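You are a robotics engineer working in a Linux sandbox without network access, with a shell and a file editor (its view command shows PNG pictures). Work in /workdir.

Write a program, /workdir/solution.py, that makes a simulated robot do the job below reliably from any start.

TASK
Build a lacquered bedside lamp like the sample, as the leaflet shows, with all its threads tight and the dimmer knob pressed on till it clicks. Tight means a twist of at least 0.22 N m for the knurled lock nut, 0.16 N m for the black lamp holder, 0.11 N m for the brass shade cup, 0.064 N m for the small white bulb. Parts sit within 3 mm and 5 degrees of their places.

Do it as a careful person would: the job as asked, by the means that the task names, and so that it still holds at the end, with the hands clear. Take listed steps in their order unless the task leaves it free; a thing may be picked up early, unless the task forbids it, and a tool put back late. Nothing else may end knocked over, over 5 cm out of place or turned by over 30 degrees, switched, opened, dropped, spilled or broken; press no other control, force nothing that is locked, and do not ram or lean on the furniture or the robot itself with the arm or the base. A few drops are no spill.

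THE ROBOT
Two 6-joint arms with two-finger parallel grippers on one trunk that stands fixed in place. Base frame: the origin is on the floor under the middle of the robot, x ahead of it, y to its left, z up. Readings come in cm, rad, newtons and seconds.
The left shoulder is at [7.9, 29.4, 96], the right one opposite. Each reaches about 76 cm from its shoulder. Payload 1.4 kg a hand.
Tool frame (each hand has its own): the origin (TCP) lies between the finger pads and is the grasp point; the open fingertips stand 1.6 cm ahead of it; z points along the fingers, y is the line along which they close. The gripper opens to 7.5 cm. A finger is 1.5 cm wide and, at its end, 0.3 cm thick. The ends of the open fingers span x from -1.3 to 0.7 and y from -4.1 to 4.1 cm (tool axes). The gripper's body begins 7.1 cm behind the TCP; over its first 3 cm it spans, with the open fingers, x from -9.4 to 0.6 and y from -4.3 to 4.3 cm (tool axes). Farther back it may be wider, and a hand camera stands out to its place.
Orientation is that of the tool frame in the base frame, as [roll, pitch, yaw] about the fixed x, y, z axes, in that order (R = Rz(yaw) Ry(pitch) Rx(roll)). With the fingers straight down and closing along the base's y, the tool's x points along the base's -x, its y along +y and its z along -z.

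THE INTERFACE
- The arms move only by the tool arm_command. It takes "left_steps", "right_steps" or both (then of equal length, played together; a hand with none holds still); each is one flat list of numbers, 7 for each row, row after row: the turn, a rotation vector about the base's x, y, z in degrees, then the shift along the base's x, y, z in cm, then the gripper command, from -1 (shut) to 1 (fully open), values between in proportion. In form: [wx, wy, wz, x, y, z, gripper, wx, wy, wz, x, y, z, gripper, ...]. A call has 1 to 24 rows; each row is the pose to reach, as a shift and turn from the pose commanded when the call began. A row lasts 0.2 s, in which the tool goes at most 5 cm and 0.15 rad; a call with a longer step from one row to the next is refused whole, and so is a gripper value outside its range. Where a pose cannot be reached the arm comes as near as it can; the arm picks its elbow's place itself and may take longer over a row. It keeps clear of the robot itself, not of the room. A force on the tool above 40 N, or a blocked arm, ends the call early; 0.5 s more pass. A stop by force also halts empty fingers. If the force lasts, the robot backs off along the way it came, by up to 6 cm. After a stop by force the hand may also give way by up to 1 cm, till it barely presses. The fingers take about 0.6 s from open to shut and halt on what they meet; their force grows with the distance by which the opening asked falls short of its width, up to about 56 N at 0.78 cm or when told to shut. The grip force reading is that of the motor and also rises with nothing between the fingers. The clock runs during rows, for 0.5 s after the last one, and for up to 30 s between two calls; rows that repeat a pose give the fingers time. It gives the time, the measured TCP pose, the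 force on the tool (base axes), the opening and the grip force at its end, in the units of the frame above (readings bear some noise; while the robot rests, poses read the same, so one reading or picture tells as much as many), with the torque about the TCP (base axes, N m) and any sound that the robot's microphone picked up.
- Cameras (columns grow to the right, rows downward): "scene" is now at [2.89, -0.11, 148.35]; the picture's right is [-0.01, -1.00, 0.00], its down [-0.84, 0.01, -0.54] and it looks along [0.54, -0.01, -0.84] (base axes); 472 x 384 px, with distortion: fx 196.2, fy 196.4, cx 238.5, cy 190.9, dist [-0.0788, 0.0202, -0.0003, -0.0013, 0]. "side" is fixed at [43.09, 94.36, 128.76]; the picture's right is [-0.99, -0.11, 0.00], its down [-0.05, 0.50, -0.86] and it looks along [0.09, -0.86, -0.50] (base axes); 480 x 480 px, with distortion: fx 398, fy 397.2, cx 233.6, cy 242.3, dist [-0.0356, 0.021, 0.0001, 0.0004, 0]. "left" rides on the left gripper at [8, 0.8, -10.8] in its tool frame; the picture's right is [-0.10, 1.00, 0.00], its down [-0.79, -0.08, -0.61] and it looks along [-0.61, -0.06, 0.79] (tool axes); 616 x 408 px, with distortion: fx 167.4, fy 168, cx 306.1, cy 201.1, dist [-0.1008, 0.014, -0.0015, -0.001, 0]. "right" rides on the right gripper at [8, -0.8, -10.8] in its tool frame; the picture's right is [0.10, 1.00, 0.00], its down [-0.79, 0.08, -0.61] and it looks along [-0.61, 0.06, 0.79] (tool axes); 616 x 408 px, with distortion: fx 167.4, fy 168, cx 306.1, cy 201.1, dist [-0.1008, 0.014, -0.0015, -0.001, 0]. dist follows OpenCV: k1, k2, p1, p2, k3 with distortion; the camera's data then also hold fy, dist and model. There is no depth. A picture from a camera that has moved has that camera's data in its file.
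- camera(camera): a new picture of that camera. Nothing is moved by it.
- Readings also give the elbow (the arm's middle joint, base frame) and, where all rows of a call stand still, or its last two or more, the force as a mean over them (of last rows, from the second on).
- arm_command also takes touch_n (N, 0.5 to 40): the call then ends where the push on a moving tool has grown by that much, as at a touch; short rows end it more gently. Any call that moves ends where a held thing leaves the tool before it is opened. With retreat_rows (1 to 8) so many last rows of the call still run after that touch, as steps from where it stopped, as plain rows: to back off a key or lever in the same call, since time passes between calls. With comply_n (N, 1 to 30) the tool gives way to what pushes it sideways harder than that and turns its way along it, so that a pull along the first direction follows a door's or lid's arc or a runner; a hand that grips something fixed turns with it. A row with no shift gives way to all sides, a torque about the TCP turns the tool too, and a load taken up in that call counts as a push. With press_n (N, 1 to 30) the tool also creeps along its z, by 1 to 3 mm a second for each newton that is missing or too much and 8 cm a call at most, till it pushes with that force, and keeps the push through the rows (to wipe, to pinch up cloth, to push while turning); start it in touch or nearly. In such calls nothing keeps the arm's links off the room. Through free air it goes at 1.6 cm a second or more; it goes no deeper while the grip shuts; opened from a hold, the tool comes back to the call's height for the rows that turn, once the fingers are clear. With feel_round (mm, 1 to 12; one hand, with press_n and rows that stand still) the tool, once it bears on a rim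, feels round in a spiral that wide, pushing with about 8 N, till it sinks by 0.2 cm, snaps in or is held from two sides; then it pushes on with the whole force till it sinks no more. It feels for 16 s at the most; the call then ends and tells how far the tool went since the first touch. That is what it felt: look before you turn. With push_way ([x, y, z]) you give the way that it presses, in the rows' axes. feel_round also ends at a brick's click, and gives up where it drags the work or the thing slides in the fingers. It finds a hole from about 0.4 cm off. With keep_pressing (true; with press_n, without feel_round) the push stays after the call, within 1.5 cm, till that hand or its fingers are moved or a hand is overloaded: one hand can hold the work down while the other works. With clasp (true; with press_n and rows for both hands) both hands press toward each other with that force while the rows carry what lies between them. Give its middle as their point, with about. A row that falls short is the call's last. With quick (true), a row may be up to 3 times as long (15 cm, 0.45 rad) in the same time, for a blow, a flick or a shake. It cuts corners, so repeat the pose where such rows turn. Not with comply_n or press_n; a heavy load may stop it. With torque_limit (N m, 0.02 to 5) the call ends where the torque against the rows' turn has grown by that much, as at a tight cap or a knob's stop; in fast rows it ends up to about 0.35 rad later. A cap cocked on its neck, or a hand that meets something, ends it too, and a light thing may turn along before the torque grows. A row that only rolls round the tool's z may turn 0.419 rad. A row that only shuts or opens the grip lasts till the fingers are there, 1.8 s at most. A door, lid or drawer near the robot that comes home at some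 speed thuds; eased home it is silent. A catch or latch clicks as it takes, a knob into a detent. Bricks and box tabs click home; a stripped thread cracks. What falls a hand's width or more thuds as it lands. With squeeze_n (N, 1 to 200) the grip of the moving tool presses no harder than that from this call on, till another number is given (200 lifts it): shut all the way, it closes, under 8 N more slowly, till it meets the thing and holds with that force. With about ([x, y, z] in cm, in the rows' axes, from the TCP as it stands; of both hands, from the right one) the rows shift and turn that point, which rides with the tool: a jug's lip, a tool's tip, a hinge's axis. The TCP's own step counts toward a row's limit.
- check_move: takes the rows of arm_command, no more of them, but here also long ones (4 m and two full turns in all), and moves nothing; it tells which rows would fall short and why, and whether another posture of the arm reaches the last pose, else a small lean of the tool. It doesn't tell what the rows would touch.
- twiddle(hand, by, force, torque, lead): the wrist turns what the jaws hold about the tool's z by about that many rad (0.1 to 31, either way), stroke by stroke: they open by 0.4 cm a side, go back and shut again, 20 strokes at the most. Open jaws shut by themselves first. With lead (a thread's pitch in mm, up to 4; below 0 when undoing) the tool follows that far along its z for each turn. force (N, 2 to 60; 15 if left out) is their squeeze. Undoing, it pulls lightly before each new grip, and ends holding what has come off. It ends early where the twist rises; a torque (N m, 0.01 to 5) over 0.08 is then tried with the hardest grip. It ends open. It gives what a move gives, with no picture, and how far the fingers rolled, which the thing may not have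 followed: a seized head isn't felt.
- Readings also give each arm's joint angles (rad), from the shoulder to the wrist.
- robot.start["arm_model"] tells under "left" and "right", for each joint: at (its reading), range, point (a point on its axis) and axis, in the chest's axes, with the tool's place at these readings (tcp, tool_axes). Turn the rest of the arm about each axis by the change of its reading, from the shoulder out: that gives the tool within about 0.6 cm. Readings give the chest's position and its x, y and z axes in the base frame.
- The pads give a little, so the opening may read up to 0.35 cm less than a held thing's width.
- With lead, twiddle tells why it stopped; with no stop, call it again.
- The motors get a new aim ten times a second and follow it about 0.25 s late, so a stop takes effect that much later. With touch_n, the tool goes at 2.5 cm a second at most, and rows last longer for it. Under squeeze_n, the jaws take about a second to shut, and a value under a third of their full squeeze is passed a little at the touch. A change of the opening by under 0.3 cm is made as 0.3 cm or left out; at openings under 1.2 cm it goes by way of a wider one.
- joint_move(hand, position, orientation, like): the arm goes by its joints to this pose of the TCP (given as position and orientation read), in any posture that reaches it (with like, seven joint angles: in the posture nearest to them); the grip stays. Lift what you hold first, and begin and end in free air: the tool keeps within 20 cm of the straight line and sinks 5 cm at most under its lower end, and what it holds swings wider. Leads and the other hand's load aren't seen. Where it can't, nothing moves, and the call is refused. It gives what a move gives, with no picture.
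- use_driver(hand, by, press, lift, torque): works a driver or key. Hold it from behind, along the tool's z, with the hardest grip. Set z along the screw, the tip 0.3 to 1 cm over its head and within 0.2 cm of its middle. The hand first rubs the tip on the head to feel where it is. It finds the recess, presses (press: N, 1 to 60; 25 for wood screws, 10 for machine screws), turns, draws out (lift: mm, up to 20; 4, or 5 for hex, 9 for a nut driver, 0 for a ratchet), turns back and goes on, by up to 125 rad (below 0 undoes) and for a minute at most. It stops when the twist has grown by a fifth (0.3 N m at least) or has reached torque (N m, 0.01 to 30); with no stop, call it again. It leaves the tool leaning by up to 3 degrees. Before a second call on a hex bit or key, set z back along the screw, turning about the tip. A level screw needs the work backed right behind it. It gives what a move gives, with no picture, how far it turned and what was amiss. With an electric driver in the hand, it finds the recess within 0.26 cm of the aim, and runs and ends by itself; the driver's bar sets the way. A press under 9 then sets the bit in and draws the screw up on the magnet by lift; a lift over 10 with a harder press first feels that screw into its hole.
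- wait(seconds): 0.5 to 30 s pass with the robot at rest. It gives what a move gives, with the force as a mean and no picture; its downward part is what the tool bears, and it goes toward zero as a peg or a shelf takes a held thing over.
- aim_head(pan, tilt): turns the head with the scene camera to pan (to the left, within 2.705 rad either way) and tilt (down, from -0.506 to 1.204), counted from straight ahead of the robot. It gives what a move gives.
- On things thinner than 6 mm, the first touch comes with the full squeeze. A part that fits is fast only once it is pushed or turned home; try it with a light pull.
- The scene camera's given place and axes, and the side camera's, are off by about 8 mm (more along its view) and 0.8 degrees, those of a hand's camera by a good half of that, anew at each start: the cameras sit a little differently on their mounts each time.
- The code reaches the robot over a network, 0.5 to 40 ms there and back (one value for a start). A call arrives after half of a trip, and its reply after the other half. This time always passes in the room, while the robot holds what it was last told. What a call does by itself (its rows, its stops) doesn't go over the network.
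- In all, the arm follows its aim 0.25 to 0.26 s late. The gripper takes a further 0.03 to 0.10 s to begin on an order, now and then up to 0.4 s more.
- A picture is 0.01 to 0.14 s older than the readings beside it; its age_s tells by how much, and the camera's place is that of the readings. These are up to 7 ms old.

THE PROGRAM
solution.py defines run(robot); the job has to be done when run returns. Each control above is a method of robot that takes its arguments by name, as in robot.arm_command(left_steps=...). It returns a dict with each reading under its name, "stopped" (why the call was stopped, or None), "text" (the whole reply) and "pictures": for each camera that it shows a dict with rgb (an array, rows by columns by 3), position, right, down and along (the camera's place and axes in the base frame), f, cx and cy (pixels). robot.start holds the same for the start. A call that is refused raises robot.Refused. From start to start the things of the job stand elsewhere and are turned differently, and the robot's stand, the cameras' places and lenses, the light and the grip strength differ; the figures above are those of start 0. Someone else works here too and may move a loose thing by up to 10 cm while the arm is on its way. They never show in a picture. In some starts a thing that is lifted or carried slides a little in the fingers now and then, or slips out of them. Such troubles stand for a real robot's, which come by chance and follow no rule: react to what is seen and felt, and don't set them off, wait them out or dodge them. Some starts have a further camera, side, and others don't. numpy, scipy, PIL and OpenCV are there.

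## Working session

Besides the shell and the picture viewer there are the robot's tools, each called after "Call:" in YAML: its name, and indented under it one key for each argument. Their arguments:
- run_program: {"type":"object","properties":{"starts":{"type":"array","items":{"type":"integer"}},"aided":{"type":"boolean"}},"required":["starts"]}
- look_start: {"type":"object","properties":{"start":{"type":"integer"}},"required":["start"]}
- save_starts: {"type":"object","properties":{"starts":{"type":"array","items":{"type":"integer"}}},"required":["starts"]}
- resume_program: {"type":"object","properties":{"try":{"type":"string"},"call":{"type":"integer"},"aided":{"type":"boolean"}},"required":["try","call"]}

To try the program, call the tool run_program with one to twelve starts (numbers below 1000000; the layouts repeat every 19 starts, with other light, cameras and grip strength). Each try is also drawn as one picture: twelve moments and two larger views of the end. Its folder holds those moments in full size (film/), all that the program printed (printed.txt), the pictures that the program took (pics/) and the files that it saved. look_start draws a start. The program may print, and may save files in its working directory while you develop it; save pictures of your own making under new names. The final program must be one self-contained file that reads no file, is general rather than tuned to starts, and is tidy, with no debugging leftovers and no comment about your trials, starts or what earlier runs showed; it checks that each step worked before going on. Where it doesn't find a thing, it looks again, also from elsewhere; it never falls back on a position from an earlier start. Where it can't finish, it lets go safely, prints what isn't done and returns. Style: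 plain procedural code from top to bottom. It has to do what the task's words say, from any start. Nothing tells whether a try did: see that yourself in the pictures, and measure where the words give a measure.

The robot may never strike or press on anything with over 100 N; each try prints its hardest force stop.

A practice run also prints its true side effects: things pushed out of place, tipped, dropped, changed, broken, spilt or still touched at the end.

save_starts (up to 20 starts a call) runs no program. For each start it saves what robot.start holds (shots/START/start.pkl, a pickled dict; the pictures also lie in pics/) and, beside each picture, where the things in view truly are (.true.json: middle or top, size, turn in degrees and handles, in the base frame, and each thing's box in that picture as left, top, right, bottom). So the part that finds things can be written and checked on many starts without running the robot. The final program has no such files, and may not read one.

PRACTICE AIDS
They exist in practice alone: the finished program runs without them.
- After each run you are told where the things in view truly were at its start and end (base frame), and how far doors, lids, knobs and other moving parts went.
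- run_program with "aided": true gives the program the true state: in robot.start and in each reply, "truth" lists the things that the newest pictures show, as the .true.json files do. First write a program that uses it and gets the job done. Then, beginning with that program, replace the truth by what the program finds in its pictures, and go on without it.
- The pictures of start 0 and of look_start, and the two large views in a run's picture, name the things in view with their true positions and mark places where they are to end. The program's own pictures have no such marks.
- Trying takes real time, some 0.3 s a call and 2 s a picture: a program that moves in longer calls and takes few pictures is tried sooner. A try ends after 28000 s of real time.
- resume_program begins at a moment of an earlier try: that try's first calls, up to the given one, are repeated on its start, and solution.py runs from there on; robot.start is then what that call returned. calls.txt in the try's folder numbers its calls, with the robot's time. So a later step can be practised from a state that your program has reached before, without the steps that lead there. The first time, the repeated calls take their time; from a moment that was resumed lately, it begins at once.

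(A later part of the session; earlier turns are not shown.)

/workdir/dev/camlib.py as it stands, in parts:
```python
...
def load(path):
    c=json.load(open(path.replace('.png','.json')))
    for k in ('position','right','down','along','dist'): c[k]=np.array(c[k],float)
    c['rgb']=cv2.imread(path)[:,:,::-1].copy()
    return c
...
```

```bash
cd /workdir; cat > dev/mont.py <<'E'
import sys
from PIL import Image, ImageDraw
def mont(files,out,cols=2,scale=1.0,rot=False,crop=None):
    ims=[]
    for f in files:
        im=Image.open(f).convert('RGB')
        if crop: im=im.crop(crop)
        if rot and ('left' in f or 'right' in f): im=im.rotate(180)
        im=im.resize((int(im.width*scale),int(im.height*scale)),Image.LANCZOS)
        ImageDraw.Draw(im).text((3,3),f.split('/')[-1],fill=(255,0,255)); ims.append(im)
    w=max(i.width for i in ims);h=max(i.height for i in ims)
    W=Image.new('RGB',(w*cols,h*((len(ims)+cols-1)//cols)))
    for k,i in enumerate(ims): W.paste(i,((k%cols)*w,(k//cols)*h))
    W.save(out)
if __name__=='__main__':
    import argparse
    a=argparse.ArgumentParser();a.add_argument('f',nargs='+');a.add_argument('-o',default='v/m.png');a.add_argument('-c',type=int,default=2);a.add_argument('-s',type=float,default=1);a.add_argument('-r',action='store_true');a.add_argument('-x',default=None)
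    a=a.parse_args(); mont(a.f,a.o,a.c,a.s,a.r,tuple(map(int,a.x.split(','))) if a.x else None)
E
P=runs/002_start0/pics; python3 dev/mont.py -r -s 1.4 $P/005_left.png $P/008_left.png $P/010_left.png $P/012_left.png $P/019_right.png $P/021_right.png
```

```text
(no output)
```

View /workdir/v/m.png

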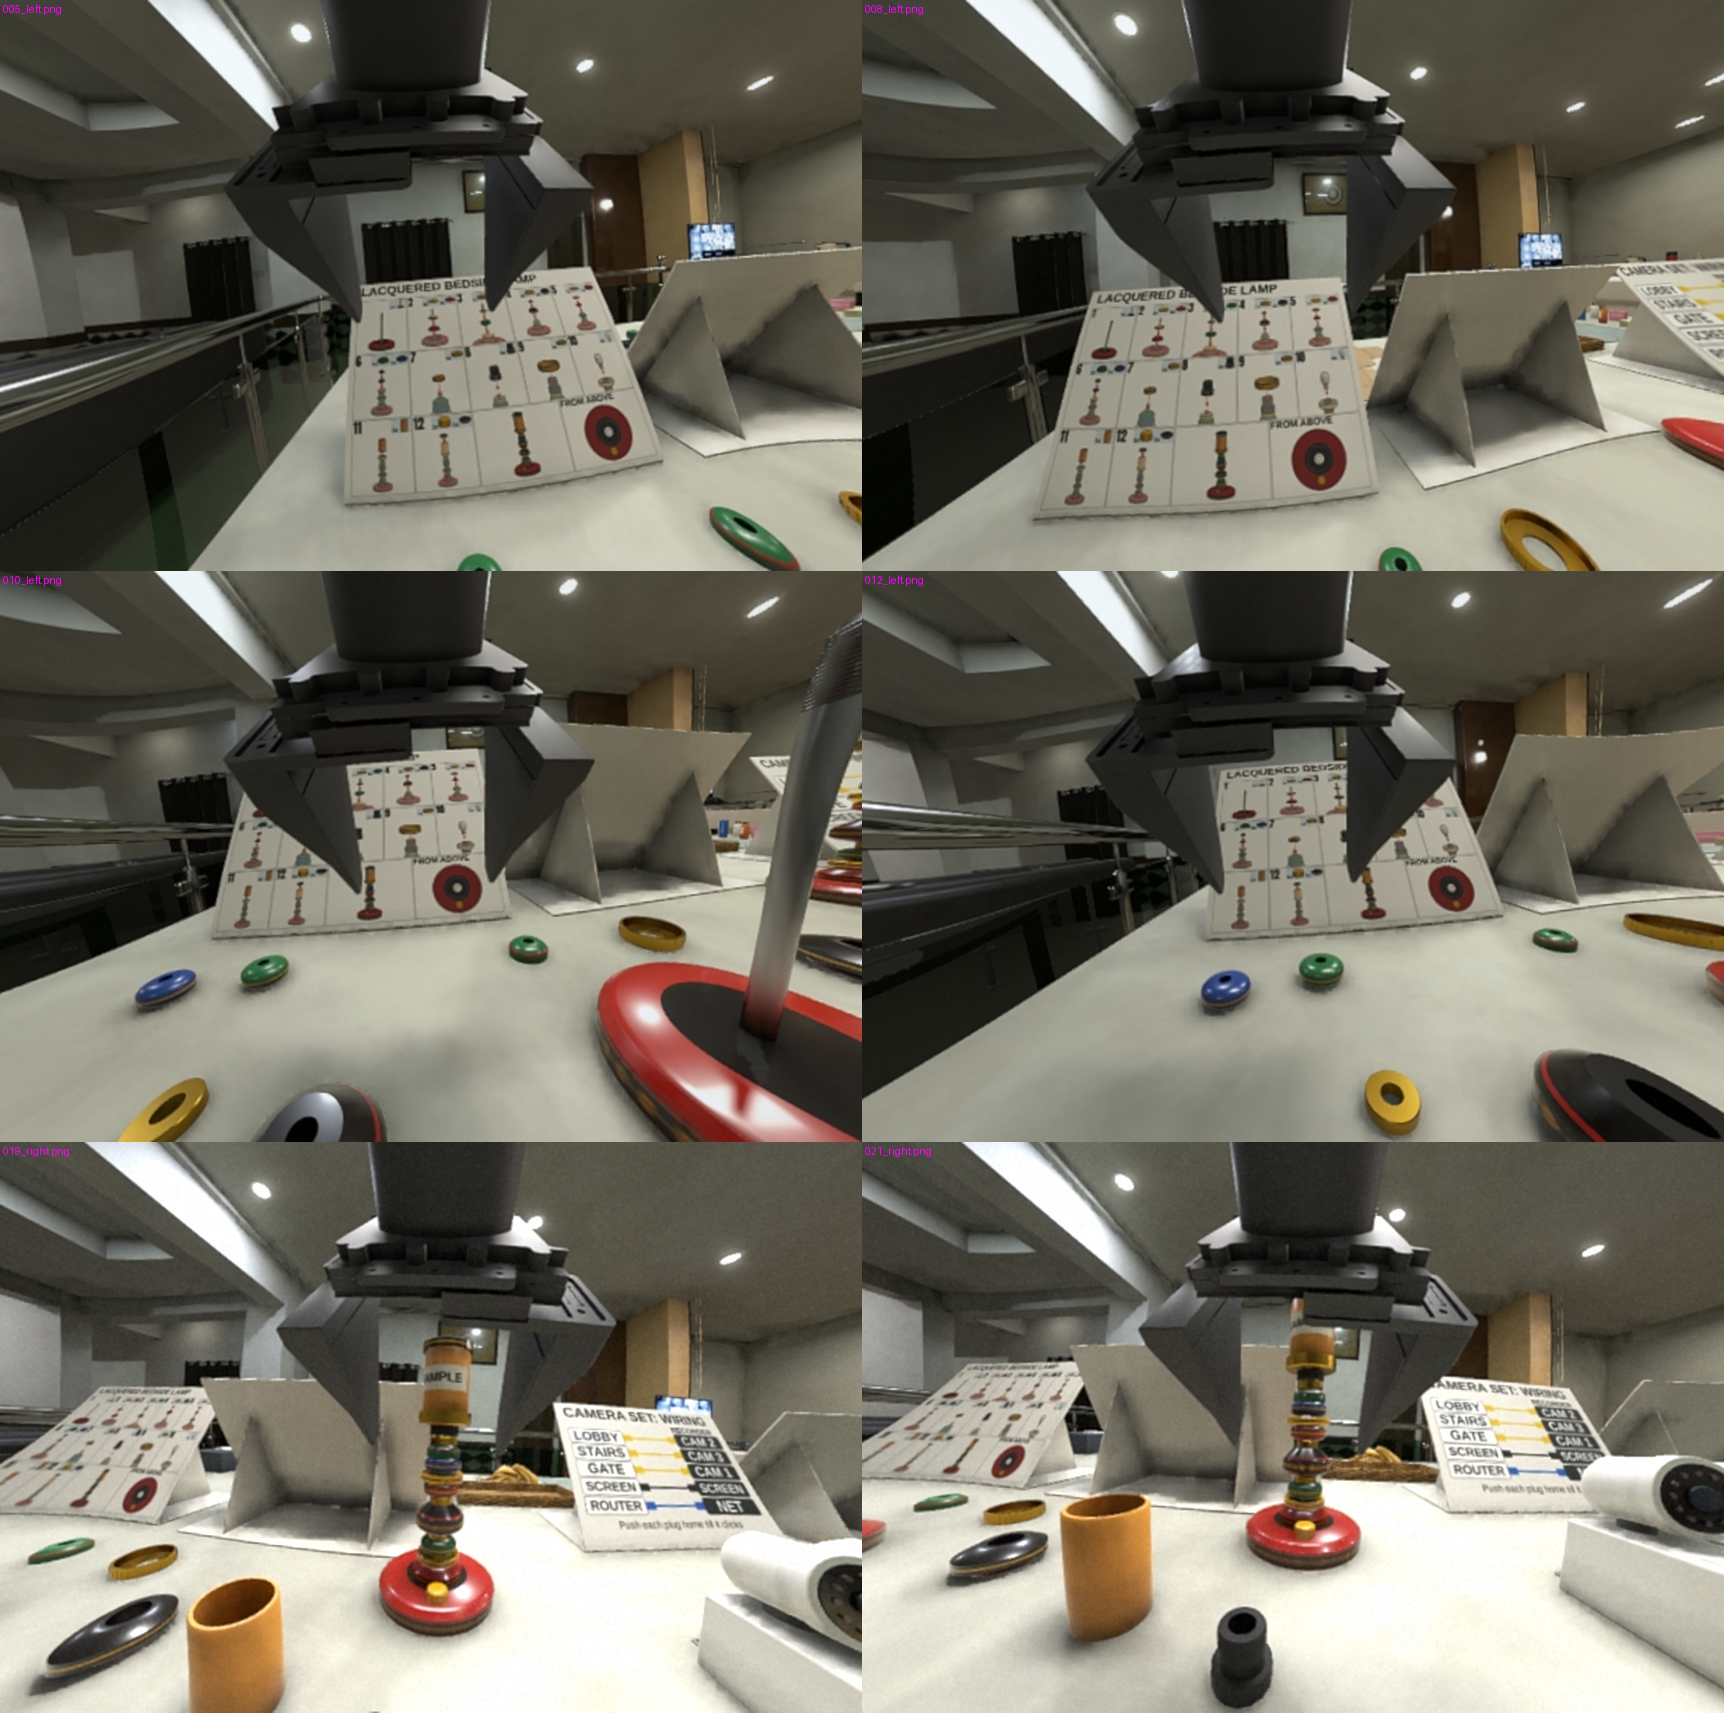

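```bash
cd /workdir; cat > dev/kin.py <<'E'
import numpy as np, pickle
from scipy.spatial.transform import Rotation as Rot
def fk(m,q,full=False):
    R=np.eye(3);t=np.zeros(3); ax=[];pt=[]
    for i in range(7):
        a=np.array(m['axis'][i]);p=np.array(m['point'][i])
        if not a.any(): continue
        a=a/np.linalg.norm(a)
        ax.append(R@a);pt.append(R@p+t)
        Q=Rot.from_rotvec(a*(q[i]-m['at'][i])).as_matrix()
        t=t+R@(p-Q@p);R=R@Q
    P=R@np.array(m['tcp'])+t+[0,0,96];T=R@np.array(m['tool_axes']).T
    if full: return P,T,np.array(ax),np.array(pt)+[0,0,96]
    return P,T
IDX=[0,1,3,4,5,6]
def ik(m,p,R,q0=None,lim=True):
    q=np.array(m['at'] if q0 is None else q0,float); rg=np.array(m['range'])
    for it in range(60):
        P,T,ax,pt=fk(m,q,True)
        e=np.r_[p-P,20*Rot.from_matrix(R@T.T).as_rotvec()]
        if np.linalg.norm(e)<1e-3: break
        J=np.vstack([np.cross(ax,P-pt).T,20*ax.T])
        dq=np.linalg.solve(J.T@J+0.5*np.eye(6),J.T@e)
        q[IDX]+=dq/max(1,np.abs(dq).max()/0.3)
        if lim: q=np.clip(q,rg[:,0],rg[:,1])
    return q,np.linalg.norm(e)
E
python3 - <<'E'
import sys; sys.path.insert(0,'dev')
from kin import *
np.set_printoptions(precision=3,suppress=True,linewidth=160)
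d=pickle.load(open('shots/0/start.pkl','rb'))
M=d['arm_model']
for h in M:
    print(h,fk(M[h],M[h]['at'])[0], fk(M[h],M[h]['at'])[1], Rot.from_euler('xyz',d[h+'_orientation']).as_matrix())
    P,T,ax,pt=fk(M[h],[0,0,0,np.pi/2,np.pi/2,np.pi/2,0],True); print(P,T,ax,pt,sep='\n')
L=pickle.load(open('/workdir/runs/002_start0/log.pkl','rb'))
for t,r in L:
    if t.startswith('go'):
        h=t[3:];P,T=fk(M[h],r[h+'_joint angles']);print(P-r[h+'_position'],np.degrees(Rot.from_matrix(T@Rot.from_euler('xyz',r[h+'_orientation']).as_matrix().T).as_rotvec()))
DOWN=np.diag([-1.,1,-1])
for r in range(15,75,5):
    out=[]
    for tilt in (0,3,6,10,20):
        zs=[z for z in np.arange(72,115,.5) if ik(M['left'],np.array([6+r,30,z]),Rot.from_euler('y',-tilt,degrees=True).as_matrix()@DOWN)[1]<0.05]
        out.append((float(min(zs)),float(max(zs))) if zs else None)
    print(r,out)
E
```

```text
left [34.61 19.38 96.42] [[-1.     0.008  0.009]
 [ 0.008  1.     0.006]
 [-0.009  0.006 -1.   ]] [[-1.     0.007  0.009]
 [ 0.007  1.     0.008]
 [-0.009  0.008 -1.   ]]
[ 28.102  29.996 104.37 ]
[[-1. -0.  0.]
 [-0.  1. -0.]
 [-0. -0. -1.]]
[[ 0.  0. -1.]
 [ 0.  1.  0.]
 [ 0.  1. -0.]
 [ 0.  1. -0.]
 [ 1. -0.  0.]
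 [-0.  0.  1.]]
[[  6.     30.     91.91 ]
 [  7.999  30.002  96.   ]
 [  8.     29.998 122.403]
 [ 32.492  30.    128.401]
 [ 36.453  29.997 121.005]
 [ 32.502  30.005 117.471]]
right [ 27.63 -43.63  96.08] [[-1.     0.007 -0.018]
 [ 0.007  1.    -0.001]
 [ 0.018 -0.001 -1.   ]] [[-1.     0.007 -0.017]
 [ 0.007  1.    -0.001]
 [ 0.017 -0.002 -1.   ]]
[ 28.107 -30.001 104.369]
[[-1.  0. -0.]
 [ 0.  1.  0.]
 [ 0.  0. -1.]]
[[ 0.  0.  1.]
 [ 0.  1.  0.]
 [ 0.  1.  0.]
 [ 0.  1. -0.]
 [-1. -0. -0.]
 [-0.  0. -1.]]
[[  6.    -30.     91.91 ]
 [  8.004 -29.998  96.   ]
 [  8.006 -30.    122.403]
 [ 32.499 -29.996 128.392]
 [ 36.457 -29.999 120.993]
 [ 32.51  -30.002 117.471]]
[-0.009 -0.06  -0.008] [-0.076  0.093 -0.101]
[-0.003 -0.003  0.006] [-0.018  0.007  0.1  ]
[0.011 0.055 0.04 ] [-0.01  -0.118  0.092]
[-0.022  0.006 -0.002] [-0.015  0.05   0.108]
[ 0.01  -0.011  0.049] [ 0.009 -0.012 -0.046]
[0.023 0.    0.016] [-0.024 -0.021 -0.071]
[ 0.003  0.025 -0.004] [ 0.023 -0.048  0.037]
[0.033 0.018 0.077] [-0.019 -0.108 -0.005]
[-0.033 -0.017 -0.015] [-0.019  0.085 -0.049]
[ 0.007  0.077 -0.02 ] [ 0.038 -0.009  0.097]
[-0.049 -0.009 -0.065] [0.014 0.151 0.019]
[0.03  0.01  0.077] [ 0.038 -0.159  0.012]
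[ 0.007  0.037 -0.021] [-0.01   0.029 -0.012]
[ 0.019 -0.016  0.021] [-0.031 -0.085 -0.004]
[-0.029 -0.006 -0.016] [0.037 0.086 0.018]
[-0.028  0.011 -0.046] [0.038 0.103 0.064]
[-0.006  0.007  0.003] [-0.054  0.043 -0.026]
[-0.046  0.006 -0.03 ] [-0.036  0.038 -0.031]
15 [(72.0, 102.5), (72.0, 103.0), (72.0, 104.0), (72.0, 105.0), (72.0, 108.0)]
20 [(72.0, 103.0), (72.0, 104.0), (72.0, 105.0), (72.0, 106.5), (72.0, 110.5)]
25 [(72.0, 103.0), (72.0, 104.5), (72.0, 105.5), (72.0, 107.0), (72.0, 111.5)]
30 [(72.0, 102.0), (72.0, 103.5), (72.0, 105.0), (72.0, 106.5), (72.0, 111.5)]
35 [(72.0, 100.0), (72.0, 101.5), (72.0, 103.0), (72.0, 105.0), (72.0, 110.5)]
40 [(72.0, 96.5), (72.0, 98.5), (72.0, 100.0), (72.0, 102.5), (72.0, 108.0)]
45 [(72.0, 90.5), (72.0, 93.0), (72.0, 95.5), (72.0, 98.0), (72.0, 105.0)]
50 [None, (72.0, 79.0), (72.0, 85.0), (72.0, 90.0), (72.0, 99.0)]
55 [None, None, None, None, (72.0, 88.5)]
60 [None, None, None, None, None]
65 [None, None, None, None, None]
70 [None, None, None, None, None]
```

```bash
cd /workdir; python3 - <<'E'
import sys,json,glob; sys.path.insert(0,'dev')
from kin import *
np.set_printoptions(precision=3,suppress=True,linewidth=160)
for s in range(19):
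    th={}
    for f in glob.glob(f'/workdir/shots/{s}/pics/*.true.json'):
        for t in json.load(open(f))['things']:
            th[(t['name'],tuple(t['centre']))]=t
    rr=sorted([(round(min(np.hypot(k[1][0]-6,k[1][1]-30),np.hypot(k[1][0]-6,k[1][1]+30)),1),k[0]) for k in th],reverse=True)
    C=np.array([k[1] for k in th]); D=np.linalg.norm(C[:,None,:2]-C[None,:,:2],axis=2); R=np.array([t['size'][0]/2 for t in th.values()])
    G=D-R[:,None]-R[None]+np.eye(len(C))*99
    b=[t for t in th.values() if 'bulb' in t['name']][0]
    print(s,[(float(a),n) for a,n in rr[:4]],'gap',round(G.min(),1),'bulb',b['centre'][:2],b['yaw'])
d=pickle.load(open('shots/0/start.pkl','rb'))
M=d['arm_model']
DOWN=np.diag([-1.,1,-1])
def RR(t,y): return Rot.from_euler('z',y,degrees=True).as_matrix()@Rot.from_euler('y',-t,degrees=True).as_matrix()@DOWN
print('min tilt')
for z in (75,95,100,105):
    out=[]
    for r in range(44,78,3):
        ts=[t for t in range(0,90,2) if ik(M['left'],np.array([6+r,30,z]),RR(t,0))[1]<0.05]
        out.append((r,ts[0] if ts else None))
    print(z,out)
print('yaw range')
for r in (52,56,60):
  for z in (93,101):
    out=[]
    for t in (30,35,40,45,55,65,75,90):
        q=None;last=None
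        for y in range(0,140,5):
            q,e=ik(M['left'],np.array([6+r,30,z]),RR(t,y),q)
            if e>0.05: break
            last=y
        out.append((t,last))
    print(r,z,out)
E
```

```text
0 [(67.0, 'brass shade cup'), (65.5, 'green neck'), (62.8, 'green bead'), (62.2, 'blue bead')] gap 4.4 bulb [44.3, -37.1] -118.0
1 [(71.3, 'black vase'), (61.8, 'brass spacer'), (60.9, 'black lamp holder'), (59.2, 'yellow disc')] gap 3.4 bulb [52.5, -37.0] -117.0
2 [(58.8, 'red bead'), (57.5, 'brass spacer'), (47.7, 'amber lamp shade'), (47.5, 'blue bead')] gap 2.9 bulb [35.9, -24.9] 99.0
3 [(57.8, 'red bead'), (56.9, 'green neck'), (48.8, 'amber lamp shade'), (46.7, 'black shade crown')] gap 2.4 bulb [48.8, -11.7] -31.0
4 [(69.0, 'green neck'), (64.0, 'black lamp holder'), (60.1, 'amber lamp shade'), (52.8, 'yellow disc')] gap 4.0 bulb [49.8, -45.4] -27.0
5 [(68.8, 'knurled lock nut'), (68.0, 'black lamp holder'), (61.5, 'blue bead'), (60.8, 'red cone')] gap 3.3 bulb [41.6, -22.5] 152.0
6 [(60.8, 'black shade crown'), (56.1, 'knurled lock nut'), (54.2, 'small white bulb'), (48.8, 'blue bead')] gap 3.5 bulb [55.6, -8.1] -126.0
7 [(63.9, 'brass spacer'), (62.9, 'black lamp holder'), (60.3, 'knurled lock nut'), (55.0, 'yellow disc')] gap 3.4 bulb [40.1, -20.1] 80.0
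8 [(55.0, 'black shade crown'), (53.4, 'red bead'), (52.7, 'red cone'), (48.8, 'amber lamp shade')] gap 3.3 bulb [29.7, -21.1] -83.0
9 [(63.5, 'small white bulb'), (63.5, 'black vase'), (62.9, 'brass spacer'), (55.4, 'red cone')] gap 4.2 bulb [65.5, -7.8] 167.0
10 [(63.8, 'green neck'), (58.2, 'blue bead'), (54.2, 'black shade crown'), (49.8, 'black vase')] gap 2.3 bulb [42.0, -26.6] 74.0
11 [(63.2, 'green neck'), (57.3, 'yellow disc'), (54.2, 'red bead'), (50.9, 'black shade crown')] gap 2.9 bulb [34.7, -8.0] -74.0
12 [(64.4, 'brass spacer'), (60.5, 'black shade crown'), (57.3, 'green neck'), (51.0, 'black lamp holder')] gap 3.6 bulb [50.1, -16.3] -24.0
13 [(61.6, 'black lamp holder'), (57.3, 'amber lamp shade'), (57.2, 'green bead'), (55.4, 'brass spacer')] gap 4.0 bulb [37.4, -22.6] -74.0
14 [(57.6, 'green bead'), (52.2, 'amber lamp shade'), (48.2, 'yellow disc'), (48.0, 'blue bead')] gap 3.0 bulb [42.4, -32.8] 166.0
15 [(66.6, 'amber lamp shade'), (59.0, 'brass spacer'), (58.7, 'green bead'), (52.3, 'blue bead')] gap 4.0 bulb [47.5, -0.6] 119.0
16 [(62.1, 'knurled lock nut'), (61.4, 'green bead'), (60.9, 'brass spacer'), (58.6, 'black vase')] gap 4.5 bulb [30.7, -32.6] -178.0
17 [(60.4, 'green neck'), (57.3, 'blue bead'), (56.3, 'black vase'), (52.1, 'red bead')] gap 2.5 bulb [46.2, -32.1] 75.0
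18 [(60.7, 'yellow disc'), (57.5, 'red cone'), (53.8, 'black lamp holder'), (50.1, 'small white bulb')] gap 2.7 bulb [56.1, -29.8] -65.0
min tilt
75 [(44, 0), (47, 0), (50, 2), (53, 10), (56, 18), (59, 24), (62, 32), (65, 38), (68, 48), (71, 58), (74, 70), (77, None)]
95 [(44, 4), (47, 10), (50, 16), (53, 22), (56, 28), (59, 36), (62, 42), (65, 48), (68, 56), (71, 64), (74, 72), (77, 86)]
100 [(44, 12), (47, 16), (50, 22), (53, 28), (56, 34), (59, 40), (62, 46), (65, 54), (68, 60), (71, 68), (74, 78), (77, None)]
105 [(44, 20), (47, 24), (50, 30), (53, 36), (56, 40), (59, 46), (62, 52), (65, 58), (68, 66), (71, 74), (74, 82), (77, None)]
yaw range
52 93 [(30, 65), (35, 70), (40, 70), (45, 70), (55, 75), (65, 75), (75, 75), (90, 65)]
52 101 [(30, 30), (35, 45), (40, 55), (45, 60), (55, 65), (65, 70), (75, 70), (90, 65)]
56 93 [(30, 35), (35, 50), (40, 55), (45, 60), (55, 65), (65, 70), (75, 70), (90, 70)]
56 101 [(30, None), (35, 5), (40, 35), (45, 45), (55, 55), (65, 60), (75, 65), (90, 70)]
60 93 [(30, None), (35, 10), (40, 35), (45, 45), (55, 55), (65, 60), (75, 65), (90, 70)]
60 101 [(30, None), (35, None), (40, None), (45, 20), (55, 40), (65, 55), (75, 60), (90, 70)]
```

```bash
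cd /workdir; python3 - <<'E'
from PIL import Image
P='runs/002_start0/pics/'
a=Image.open(P+'008_left.png').rotate(180).crop((120,190,380,380)).resize((1300,950),Image.LANCZOS)
b=Image.open(P+'021_right.png').rotate(180).crop((275,110,365,310)).resize((428,950),Image.LANCZOS)
W=Image.new('RGB',(1730,950));W.paste(a,(0,0));W.paste(b,(1300,0));W.save('v/m.png')
E
```

```text
(no output)
```

View /workdir/v/m.png

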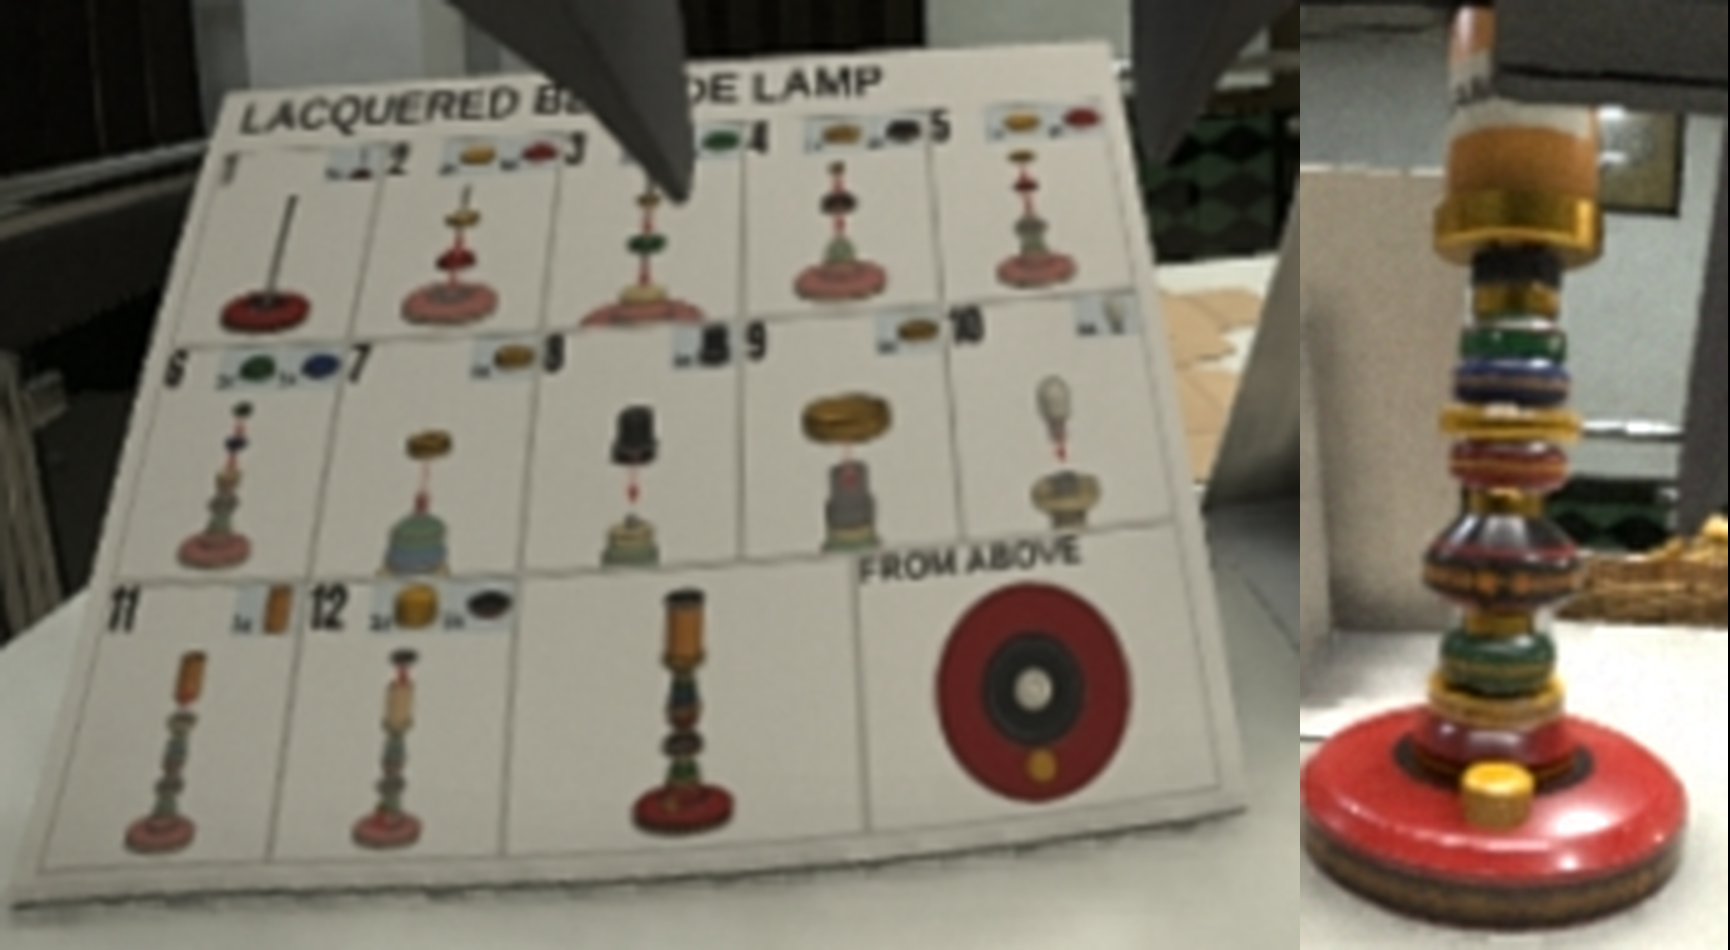

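```bash
cd /workdir; cat > dev/base.py <<'E'
import numpy as np, cv2, pickle
from scipy.spatial.transform import Rotation as Rot
np.set_printoptions(precision=3,suppress=True,linewidth=200)
DOWN = np.diag([-1.,1,-1]); IDX=[0,1,3,4,5,6]
S = {}
def Rz(a): return Rot.from_euler('z',a,degrees=True).as_matrix()
def Ry(a): return Rot.from_euler('y',a,degrees=True).as_matrix()
def Rx(a): return Rot.from_euler('x',a,degrees=True).as_matrix()
def RR(t,y): return Rz(y)@Ry(-t)@DOWN
def rv(R): return Rot.from_matrix(R).as_rotvec()
def pose(r,h): return np.array(r[h+'_position'],float), Rot.from_euler('xyz',r[h+'_orientation']).as_matrix()
def fk(h,q,full=False):
    m=S[h]['m']; R=np.eye(3);t=np.zeros(3); ax=[];pt=[]
    for k,i in enumerate(IDX):
        a=np.array(m['axis'][i]);p=np.array(m['point'][i]); a=a/np.linalg.norm(a)
        ax.append(R@a);pt.append(R@p+t)
        Q=cv2.Rodrigues(a*(q[k]-m['at'][i]))[0]
        t=t+R@(p-Q@p);R=R@Q
    P=R@np.array(m['tcp'])+t+[0,0,96];T=R@Rot.from_matrix(np.array(m['tool_axes']).T).as_matrix()
    if full: return P,T,np.array(ax),np.array(pt)+[0,0,96]
    return P,T
def ik(h,p,R,q0=None):
    q=np.array(S[h]['q'] if q0 is None else q0,float); rg=np.array(S[h]['m']['range'])[IDX]
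    for it in range(60):
        P,T,ax,pt=fk(h,q,True)
        e=np.r_[p-P,20*rv(R@T.T)]
        if np.linalg.norm(e)<1e-3: break
        J=np.vstack([np.cross(ax,P-pt).T,20*ax.T])
        dq=np.linalg.solve(J.T@J+0.2*np.eye(6),J.T@e)
        q=np.clip(q+dq/max(1,np.abs(dq).max()/0.3),rg[:,0],rg[:,1])
    return q,np.linalg.norm(e)
def init(robot):
    S['robot']=robot; S['r']=robot.start; S['log']=[]
    for h in ('left','right'):
        p,R=pose(robot.start,h); m=robot.start['arm_model'][h]
        S[h]=dict(p=p,R=R,g=1.0,m=m,q=np.array(m['at'])[IDX])
    note(robot.start,'start')
def note(r,tag=''):
    if 't' in r: S['r']=r
    d={k:v for k,v in r.items() if k!='pictures'}
    for h in ('left','right'): d[h+'_cmd']=(S[h]['p'].copy(),S[h]['R'].copy(),S[h]['q'].copy())
    d['pics']={c:{k:v for k,v in p.items()} for c,p in r.get('pictures',{}).items()}
    S['log'].append((tag,d))
    extra=[l for l in r['text'].split('\n') if not l.startswith(('left_','right_','chest','head','t:','taken','left joints','right joints'))]
    if extra: print('   >>',tag,extra)
def play(h,poses,g=None,**kw):
    c=S[h]; g=c['g'] if g is None else g; c['g']=g
    while poses:
        part,poses=poses[:24],poses[24:]
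        rows=[]
        for p,R in part: rows+=[*np.degrees(rv(R@c['R'].T)),*(p-c['p']),g]
        r=S['robot'].arm_command(**{h+'_steps':[float(x) for x in rows]},**kw)
        c['p'],c['R']=part[-1]; c['q']=ik(h,*part[-1])[0]
        note(r,'go '+h)
        if r['stopped']: break
    return r
def go(h,p=None,R=None,g=None,v=4.0,hold=0,n=None,**kw):
    c=S[h]; p=c['p'] if p is None else np.array(p,float); R=c['R'] if R is None else R
    w=rv(R@c['R'].T); d=p-c['p']
    n=n or max(1,int(np.ceil(max(np.linalg.norm(d)/v,np.linalg.norm(w)/0.14))))
    fr=list(np.arange(1,n+1)/n)+[1.0]*hold
    poses=[(c['p']+d*f,Rot.from_rotvec(w*f).as_matrix()@c['R']) for f in fr]
    q=c['q']
    for a,b in poses:
        q,e=ik(h,a,b,q)
        assert e<0.05,('unreachable',h,a,p,q)
    return play(h,poses,g,**kw)
def goq(h,q,**kw): return go(h,*fk(h,q),**kw)
def cam(c):
    r=S['robot'].camera(camera=c); note(r,'cam '+c); return r['pictures'][c]
def qread(h): return ik(h,*pose(S['r'],h),np.array(S['r'][h+'_joint angles'])[IDX])[0]
def show(h,tag=''):
    p,R=pose(S['r'],h); c=S[h]
    print(tag,h,'t',S['r']['t'],'cmd',np.round(c['p'],2),'err',np.round(p-c['p'],2),'rot',np.round(np.degrees(rv(R@c['R'].T)),2),'dq',np.round(1000*(np.array(S['r'][h+'_joint angles'])[IDX]-c['q'])),'F',S['r'][h+'_force'],'T',S['r'][h+'_wrist_torque'],'w',S['r'][h+'_width'],S['r'][h+'_gripper_force'],S['r']['stopped'] or '')
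def dump():
    pickle.dump(S['log'],open('log.pkl','wb'))
E
cat dev/base.py > solution.py; cat >> solution.py <<'E'
def run(robot):
    init(robot)
    h='left'
    note(robot.wait(seconds=1)); show(h,'wait')
    go(h); show(h,'null')
    go(h,[52,15,98],RR(45,-20)); show(h)
    for k in range(3):
        note(robot.wait(seconds=1)); show(h,'wait')
    for k in range(3):
        go(h); show(h,'null')
    q0=S[h]['q'].copy()
    for j in range(6):
        st=0.008 if j<3 else 0.016
        for k in [1,2,3,4,5,6,5,4,3,2,1,0,-1,-2,-3,-4,-5,-6,-5,-4,-3,-2,-1,0]:
            q=q0.copy(); q[j]+=k*st
            goq(h,q); print(j,k,'q-q0',np.round(1000*(np.array(S['r'][h+'_joint angles'])[IDX]-q0)),S['r'][h+'_position'],S['r'][h+'_force'],S['r'][h+'_wrist_torque'])
    dump()
E
```

```text
(no output)
```

Call:
run_program:
  starts: [0]

```text
start 0: the program ran to its end; ended at 121 s after 153 calls; force stops 0; side effects: none; picture: runs/003_start0/film.png
truly, at the start (base frame, cm): red cone middle [37.6, 9.6, 74.9], turned 43.0 degrees; yellow disc middle [44.5, 44.5, 74.4], turned -46.0 degrees; green bead middle [68.5, 36.2, 74.9], turned -47.0 degrees; brass spacer middle [56.9, 34.2, 74.4], turned 66.0 degrees; black vase middle [54.0, 25.7, 75.6], turned -28.0 degrees; brass spacer middle [52.7, 41.0, 74.4], turned 56.0 degrees; red bead middle [44.0, 21.2, 74.9], turned -10.0 degrees; yellow disc middle [40.2, 31.5, 74.4], turned -21.0 degrees; blue bead middle [66.5, 44.6, 74.9], turned -105.0 degrees; green neck middle [68.5, 10.5, 74.7], turned 16.0 degrees; amber lamp shade middle [55.9, -27.6, 77.9], turned -107.0 degrees; black shade crown middle [59.2, -13.8, 75.0], turned 63.0 degrees; knurled lock nut middle [43.4, -3.7, 74.4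], turned 81.0 degrees; black lamp holder middle [52.7, -37.5, 75.7], turned 28.0 degrees; brass shade cup middle [67.4, -3.2, 74.7], turned -7.0 degrees; small white bulb middle [44.3, -37.1, 75.3], turned -118.0 degrees
truly, at the end (base frame, cm): red cone middle [37.6, 9.6, 74.9], turned 43.0 degrees; yellow disc middle [44.5, 44.5, 74.4], turned -46.0 degrees; green bead middle [68.5, 36.2, 74.9], turned -47.0 degrees; brass spacer middle [56.9, 34.2, 74.4], turned 66.0 degrees; black vase middle [54.0, 25.7, 75.6], turned -28.0 degrees; brass spacer middle [52.7, 41.0, 74.4], turned 56.0 degrees; red bead middle [44.0, 21.2, 74.9], turned -10.0 degrees; yellow disc middle [40.2, 31.5, 74.4], turned -21.0 degrees; blue bead middle [66.5, 44.6, 74.9], turned -105.0 degrees; green neck middle [68.5, 10.5, 74.7], turned 16.0 degrees; amber lamp shade middle [55.9, -27.6, 77.9], turned -107.0 degrees; black shade crown middle [59.2, -13.8, 75.0], turned 63.0 degrees; knurled lock nut middle [43.4, -3.7, 74.4], turned 81.0 degrees; black lamp holder middle [52.7, -37.5, 75.7], turned 28.0 degrees; brass shade cup middle [67.4, -3.2, 74.7], turned -7.0 degrees; small white bulb middle [44.3, -37.1, 75.3], turned -118.0 degrees
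] [52.24, 14.71, 98.73] [0.0, -0.1, 1.6] [-0.07, -0.04, 0.0]
5 1 q-q0 [ -1.  -9.  -5. -11. -10.   6.] [52.25, 14.76, 98.72] [-0.4, 0.1, 1.4] [-0.01, -0.05, -0.09]
5 2 q-q0 [ -1.  -9.  -5. -11. -10.  12.] [52.25, 14.74, 98.71] [-0.2, 0.2, 1.2] [-0.02, -0.11, -0.03]
5 3 q-q0 [ -1.  -9.  -5. -11. -10.  31.] [52.23, 14.69, 98.71] [-0.5, 1.5, 0.5] [-0.01, -0.04, -0.06]
5 4 q-q0 [ -3.  -9.  -5. -11. -10.  48.] [52.2, 14.63, 98.73] [0.2, 0.3, 0.4] [0.0, -0.06, -0.08]
5 5 q-q0 [ -3.  -9.  -5. -11. -10.  67.] [52.18, 14.54, 98.72] [-0.1, 0.1, 0.6] [-0.03, -0.04, -0.07]
5 6 q-q0 [ -1.  -9.  -5. -11. -10.  85.] [52.14, 14.47, 98.74] [-0.5, 1.1, 1.1] [0.01, -0.06, -0.08]
5 5 q-q0 [ -1.  -9.  -3. -11. -10.  83.] [52.13, 14.43, 98.73] [-0.1, -0.5, 0.6] [-0.09, -0.04, -0.02]
5 4 q-q0 [ -1.  -9.  -3. -11. -10.  76.] [52.14, 14.47, 98.72] [-0.9, 0.4, 1.0] [-0.1, -0.07, 0.0]
5 3 q-q0 [ -1.  -9.  -5. -11. -10.  66.] [52.17, 14.56, 98.68] [-2.1, -0.3, 0.1] [-0.09, -0.08, -0.01]
5 2 q-q0 [ -1.  -7.  -5. -10. -10.  43.] [52.17, 14.63, 98.67] [-2.6, 0.5, -0.2] [-0.07, -0.02, 0.02]
5 1 q-q0 [ -1.  -7.  -5. -10. -10.  34.] [52.19, 14.67, 98.67] [-2.5, -0.6, -0.3] [-0.07, -0.06, 0.01]
5 0 q-q0 [ -1.  -9.  -3. -11. -10.  12.] [52.21, 14.73, 98.68] [0.8, 0.1, 1.4] [-0.04, -0.01, -0.02]
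5 -1 q-q0 [ -1.  -7.  -5. -10. -10.   1.] [52.23, 14.81, 98.65] [-2.5, 1.0, -0.2] [-0.09, -0.05, 0.02]
5 -2 q-q0 [ -1.  -7.  -3. -10. -10. -18.] [52.26, 14.86, 98.65] [0.7, -0.6, 0.7] [-0.08, 0.01, -0.02]
5 -3 q-q0 [ -1.  -7.  -5. -10. -10. -30.] [52.28, 14.93, 98.65] [-1.5, 0.7, -1.0] [-0.11, -0.06, 0.03]
5 -4 q-q0 [ -1.  -7.  -3. -10. -10. -51.] [52.29, 14.99, 98.64] [0.4, -0.1, 0.5] [-0.09, 0.0, -0.02]
5 -5 q-q0 [ -1.  -7.  -3. -10. -10. -62.] [52.34, 15.07, 98.64] [-2.2, 0.7, -0.2] [-0.07, -0.02, 0.01]
5 -6 q-q0 [ -1.  -7.  -3. -10. -10. -84.] [52.36, 15.15, 98.64] [0.1, 0.1, 1.0] [-0.1, 0.0, 0.0]
5 -5 q-q0 [ -1.  -7.  -3. -10. -10. -84.] [52.36, 15.17, 98.64] [0.8, 0.3, 0.8] [-0.04, -0.01, -0.06]
5 -4 q-q0 [ -1.  -7.  -5. -10. -10. -81.] [52.36, 15.16, 98.63] [-2.6, 1.3, -0.5] [0.01, -0.1, -0.02]
5 -3 q-q0 [ -1.  -7.  -3. -10. -10. -64.] [52.33, 15.11, 98.62] [-0.6, 0.7, 1.0] [0.02, -0.07, -0.11]
5 -2 q-q0 [ -3.  -7.  -3. -10. -10. -48.] [52.31, 15.05, 98.62] [-0.9, 0.5, 0.1] [-0.02, -0.08, -0.08]
5 -1 q-q0 [ -3.  -7.  -3. -10. -11. -34.] [52.3, 15.03, 98.61] [-0.5, -0.5, 0.5] [0.06, -0.08, -0.05]
5 0 q-q0 [ -1.  -7.  -3. -10. -10. -16.] [52.22, 14.89, 98.6] [-0.7, 0.8, 0.9] [-0.03, -0.04, -0.07]
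```

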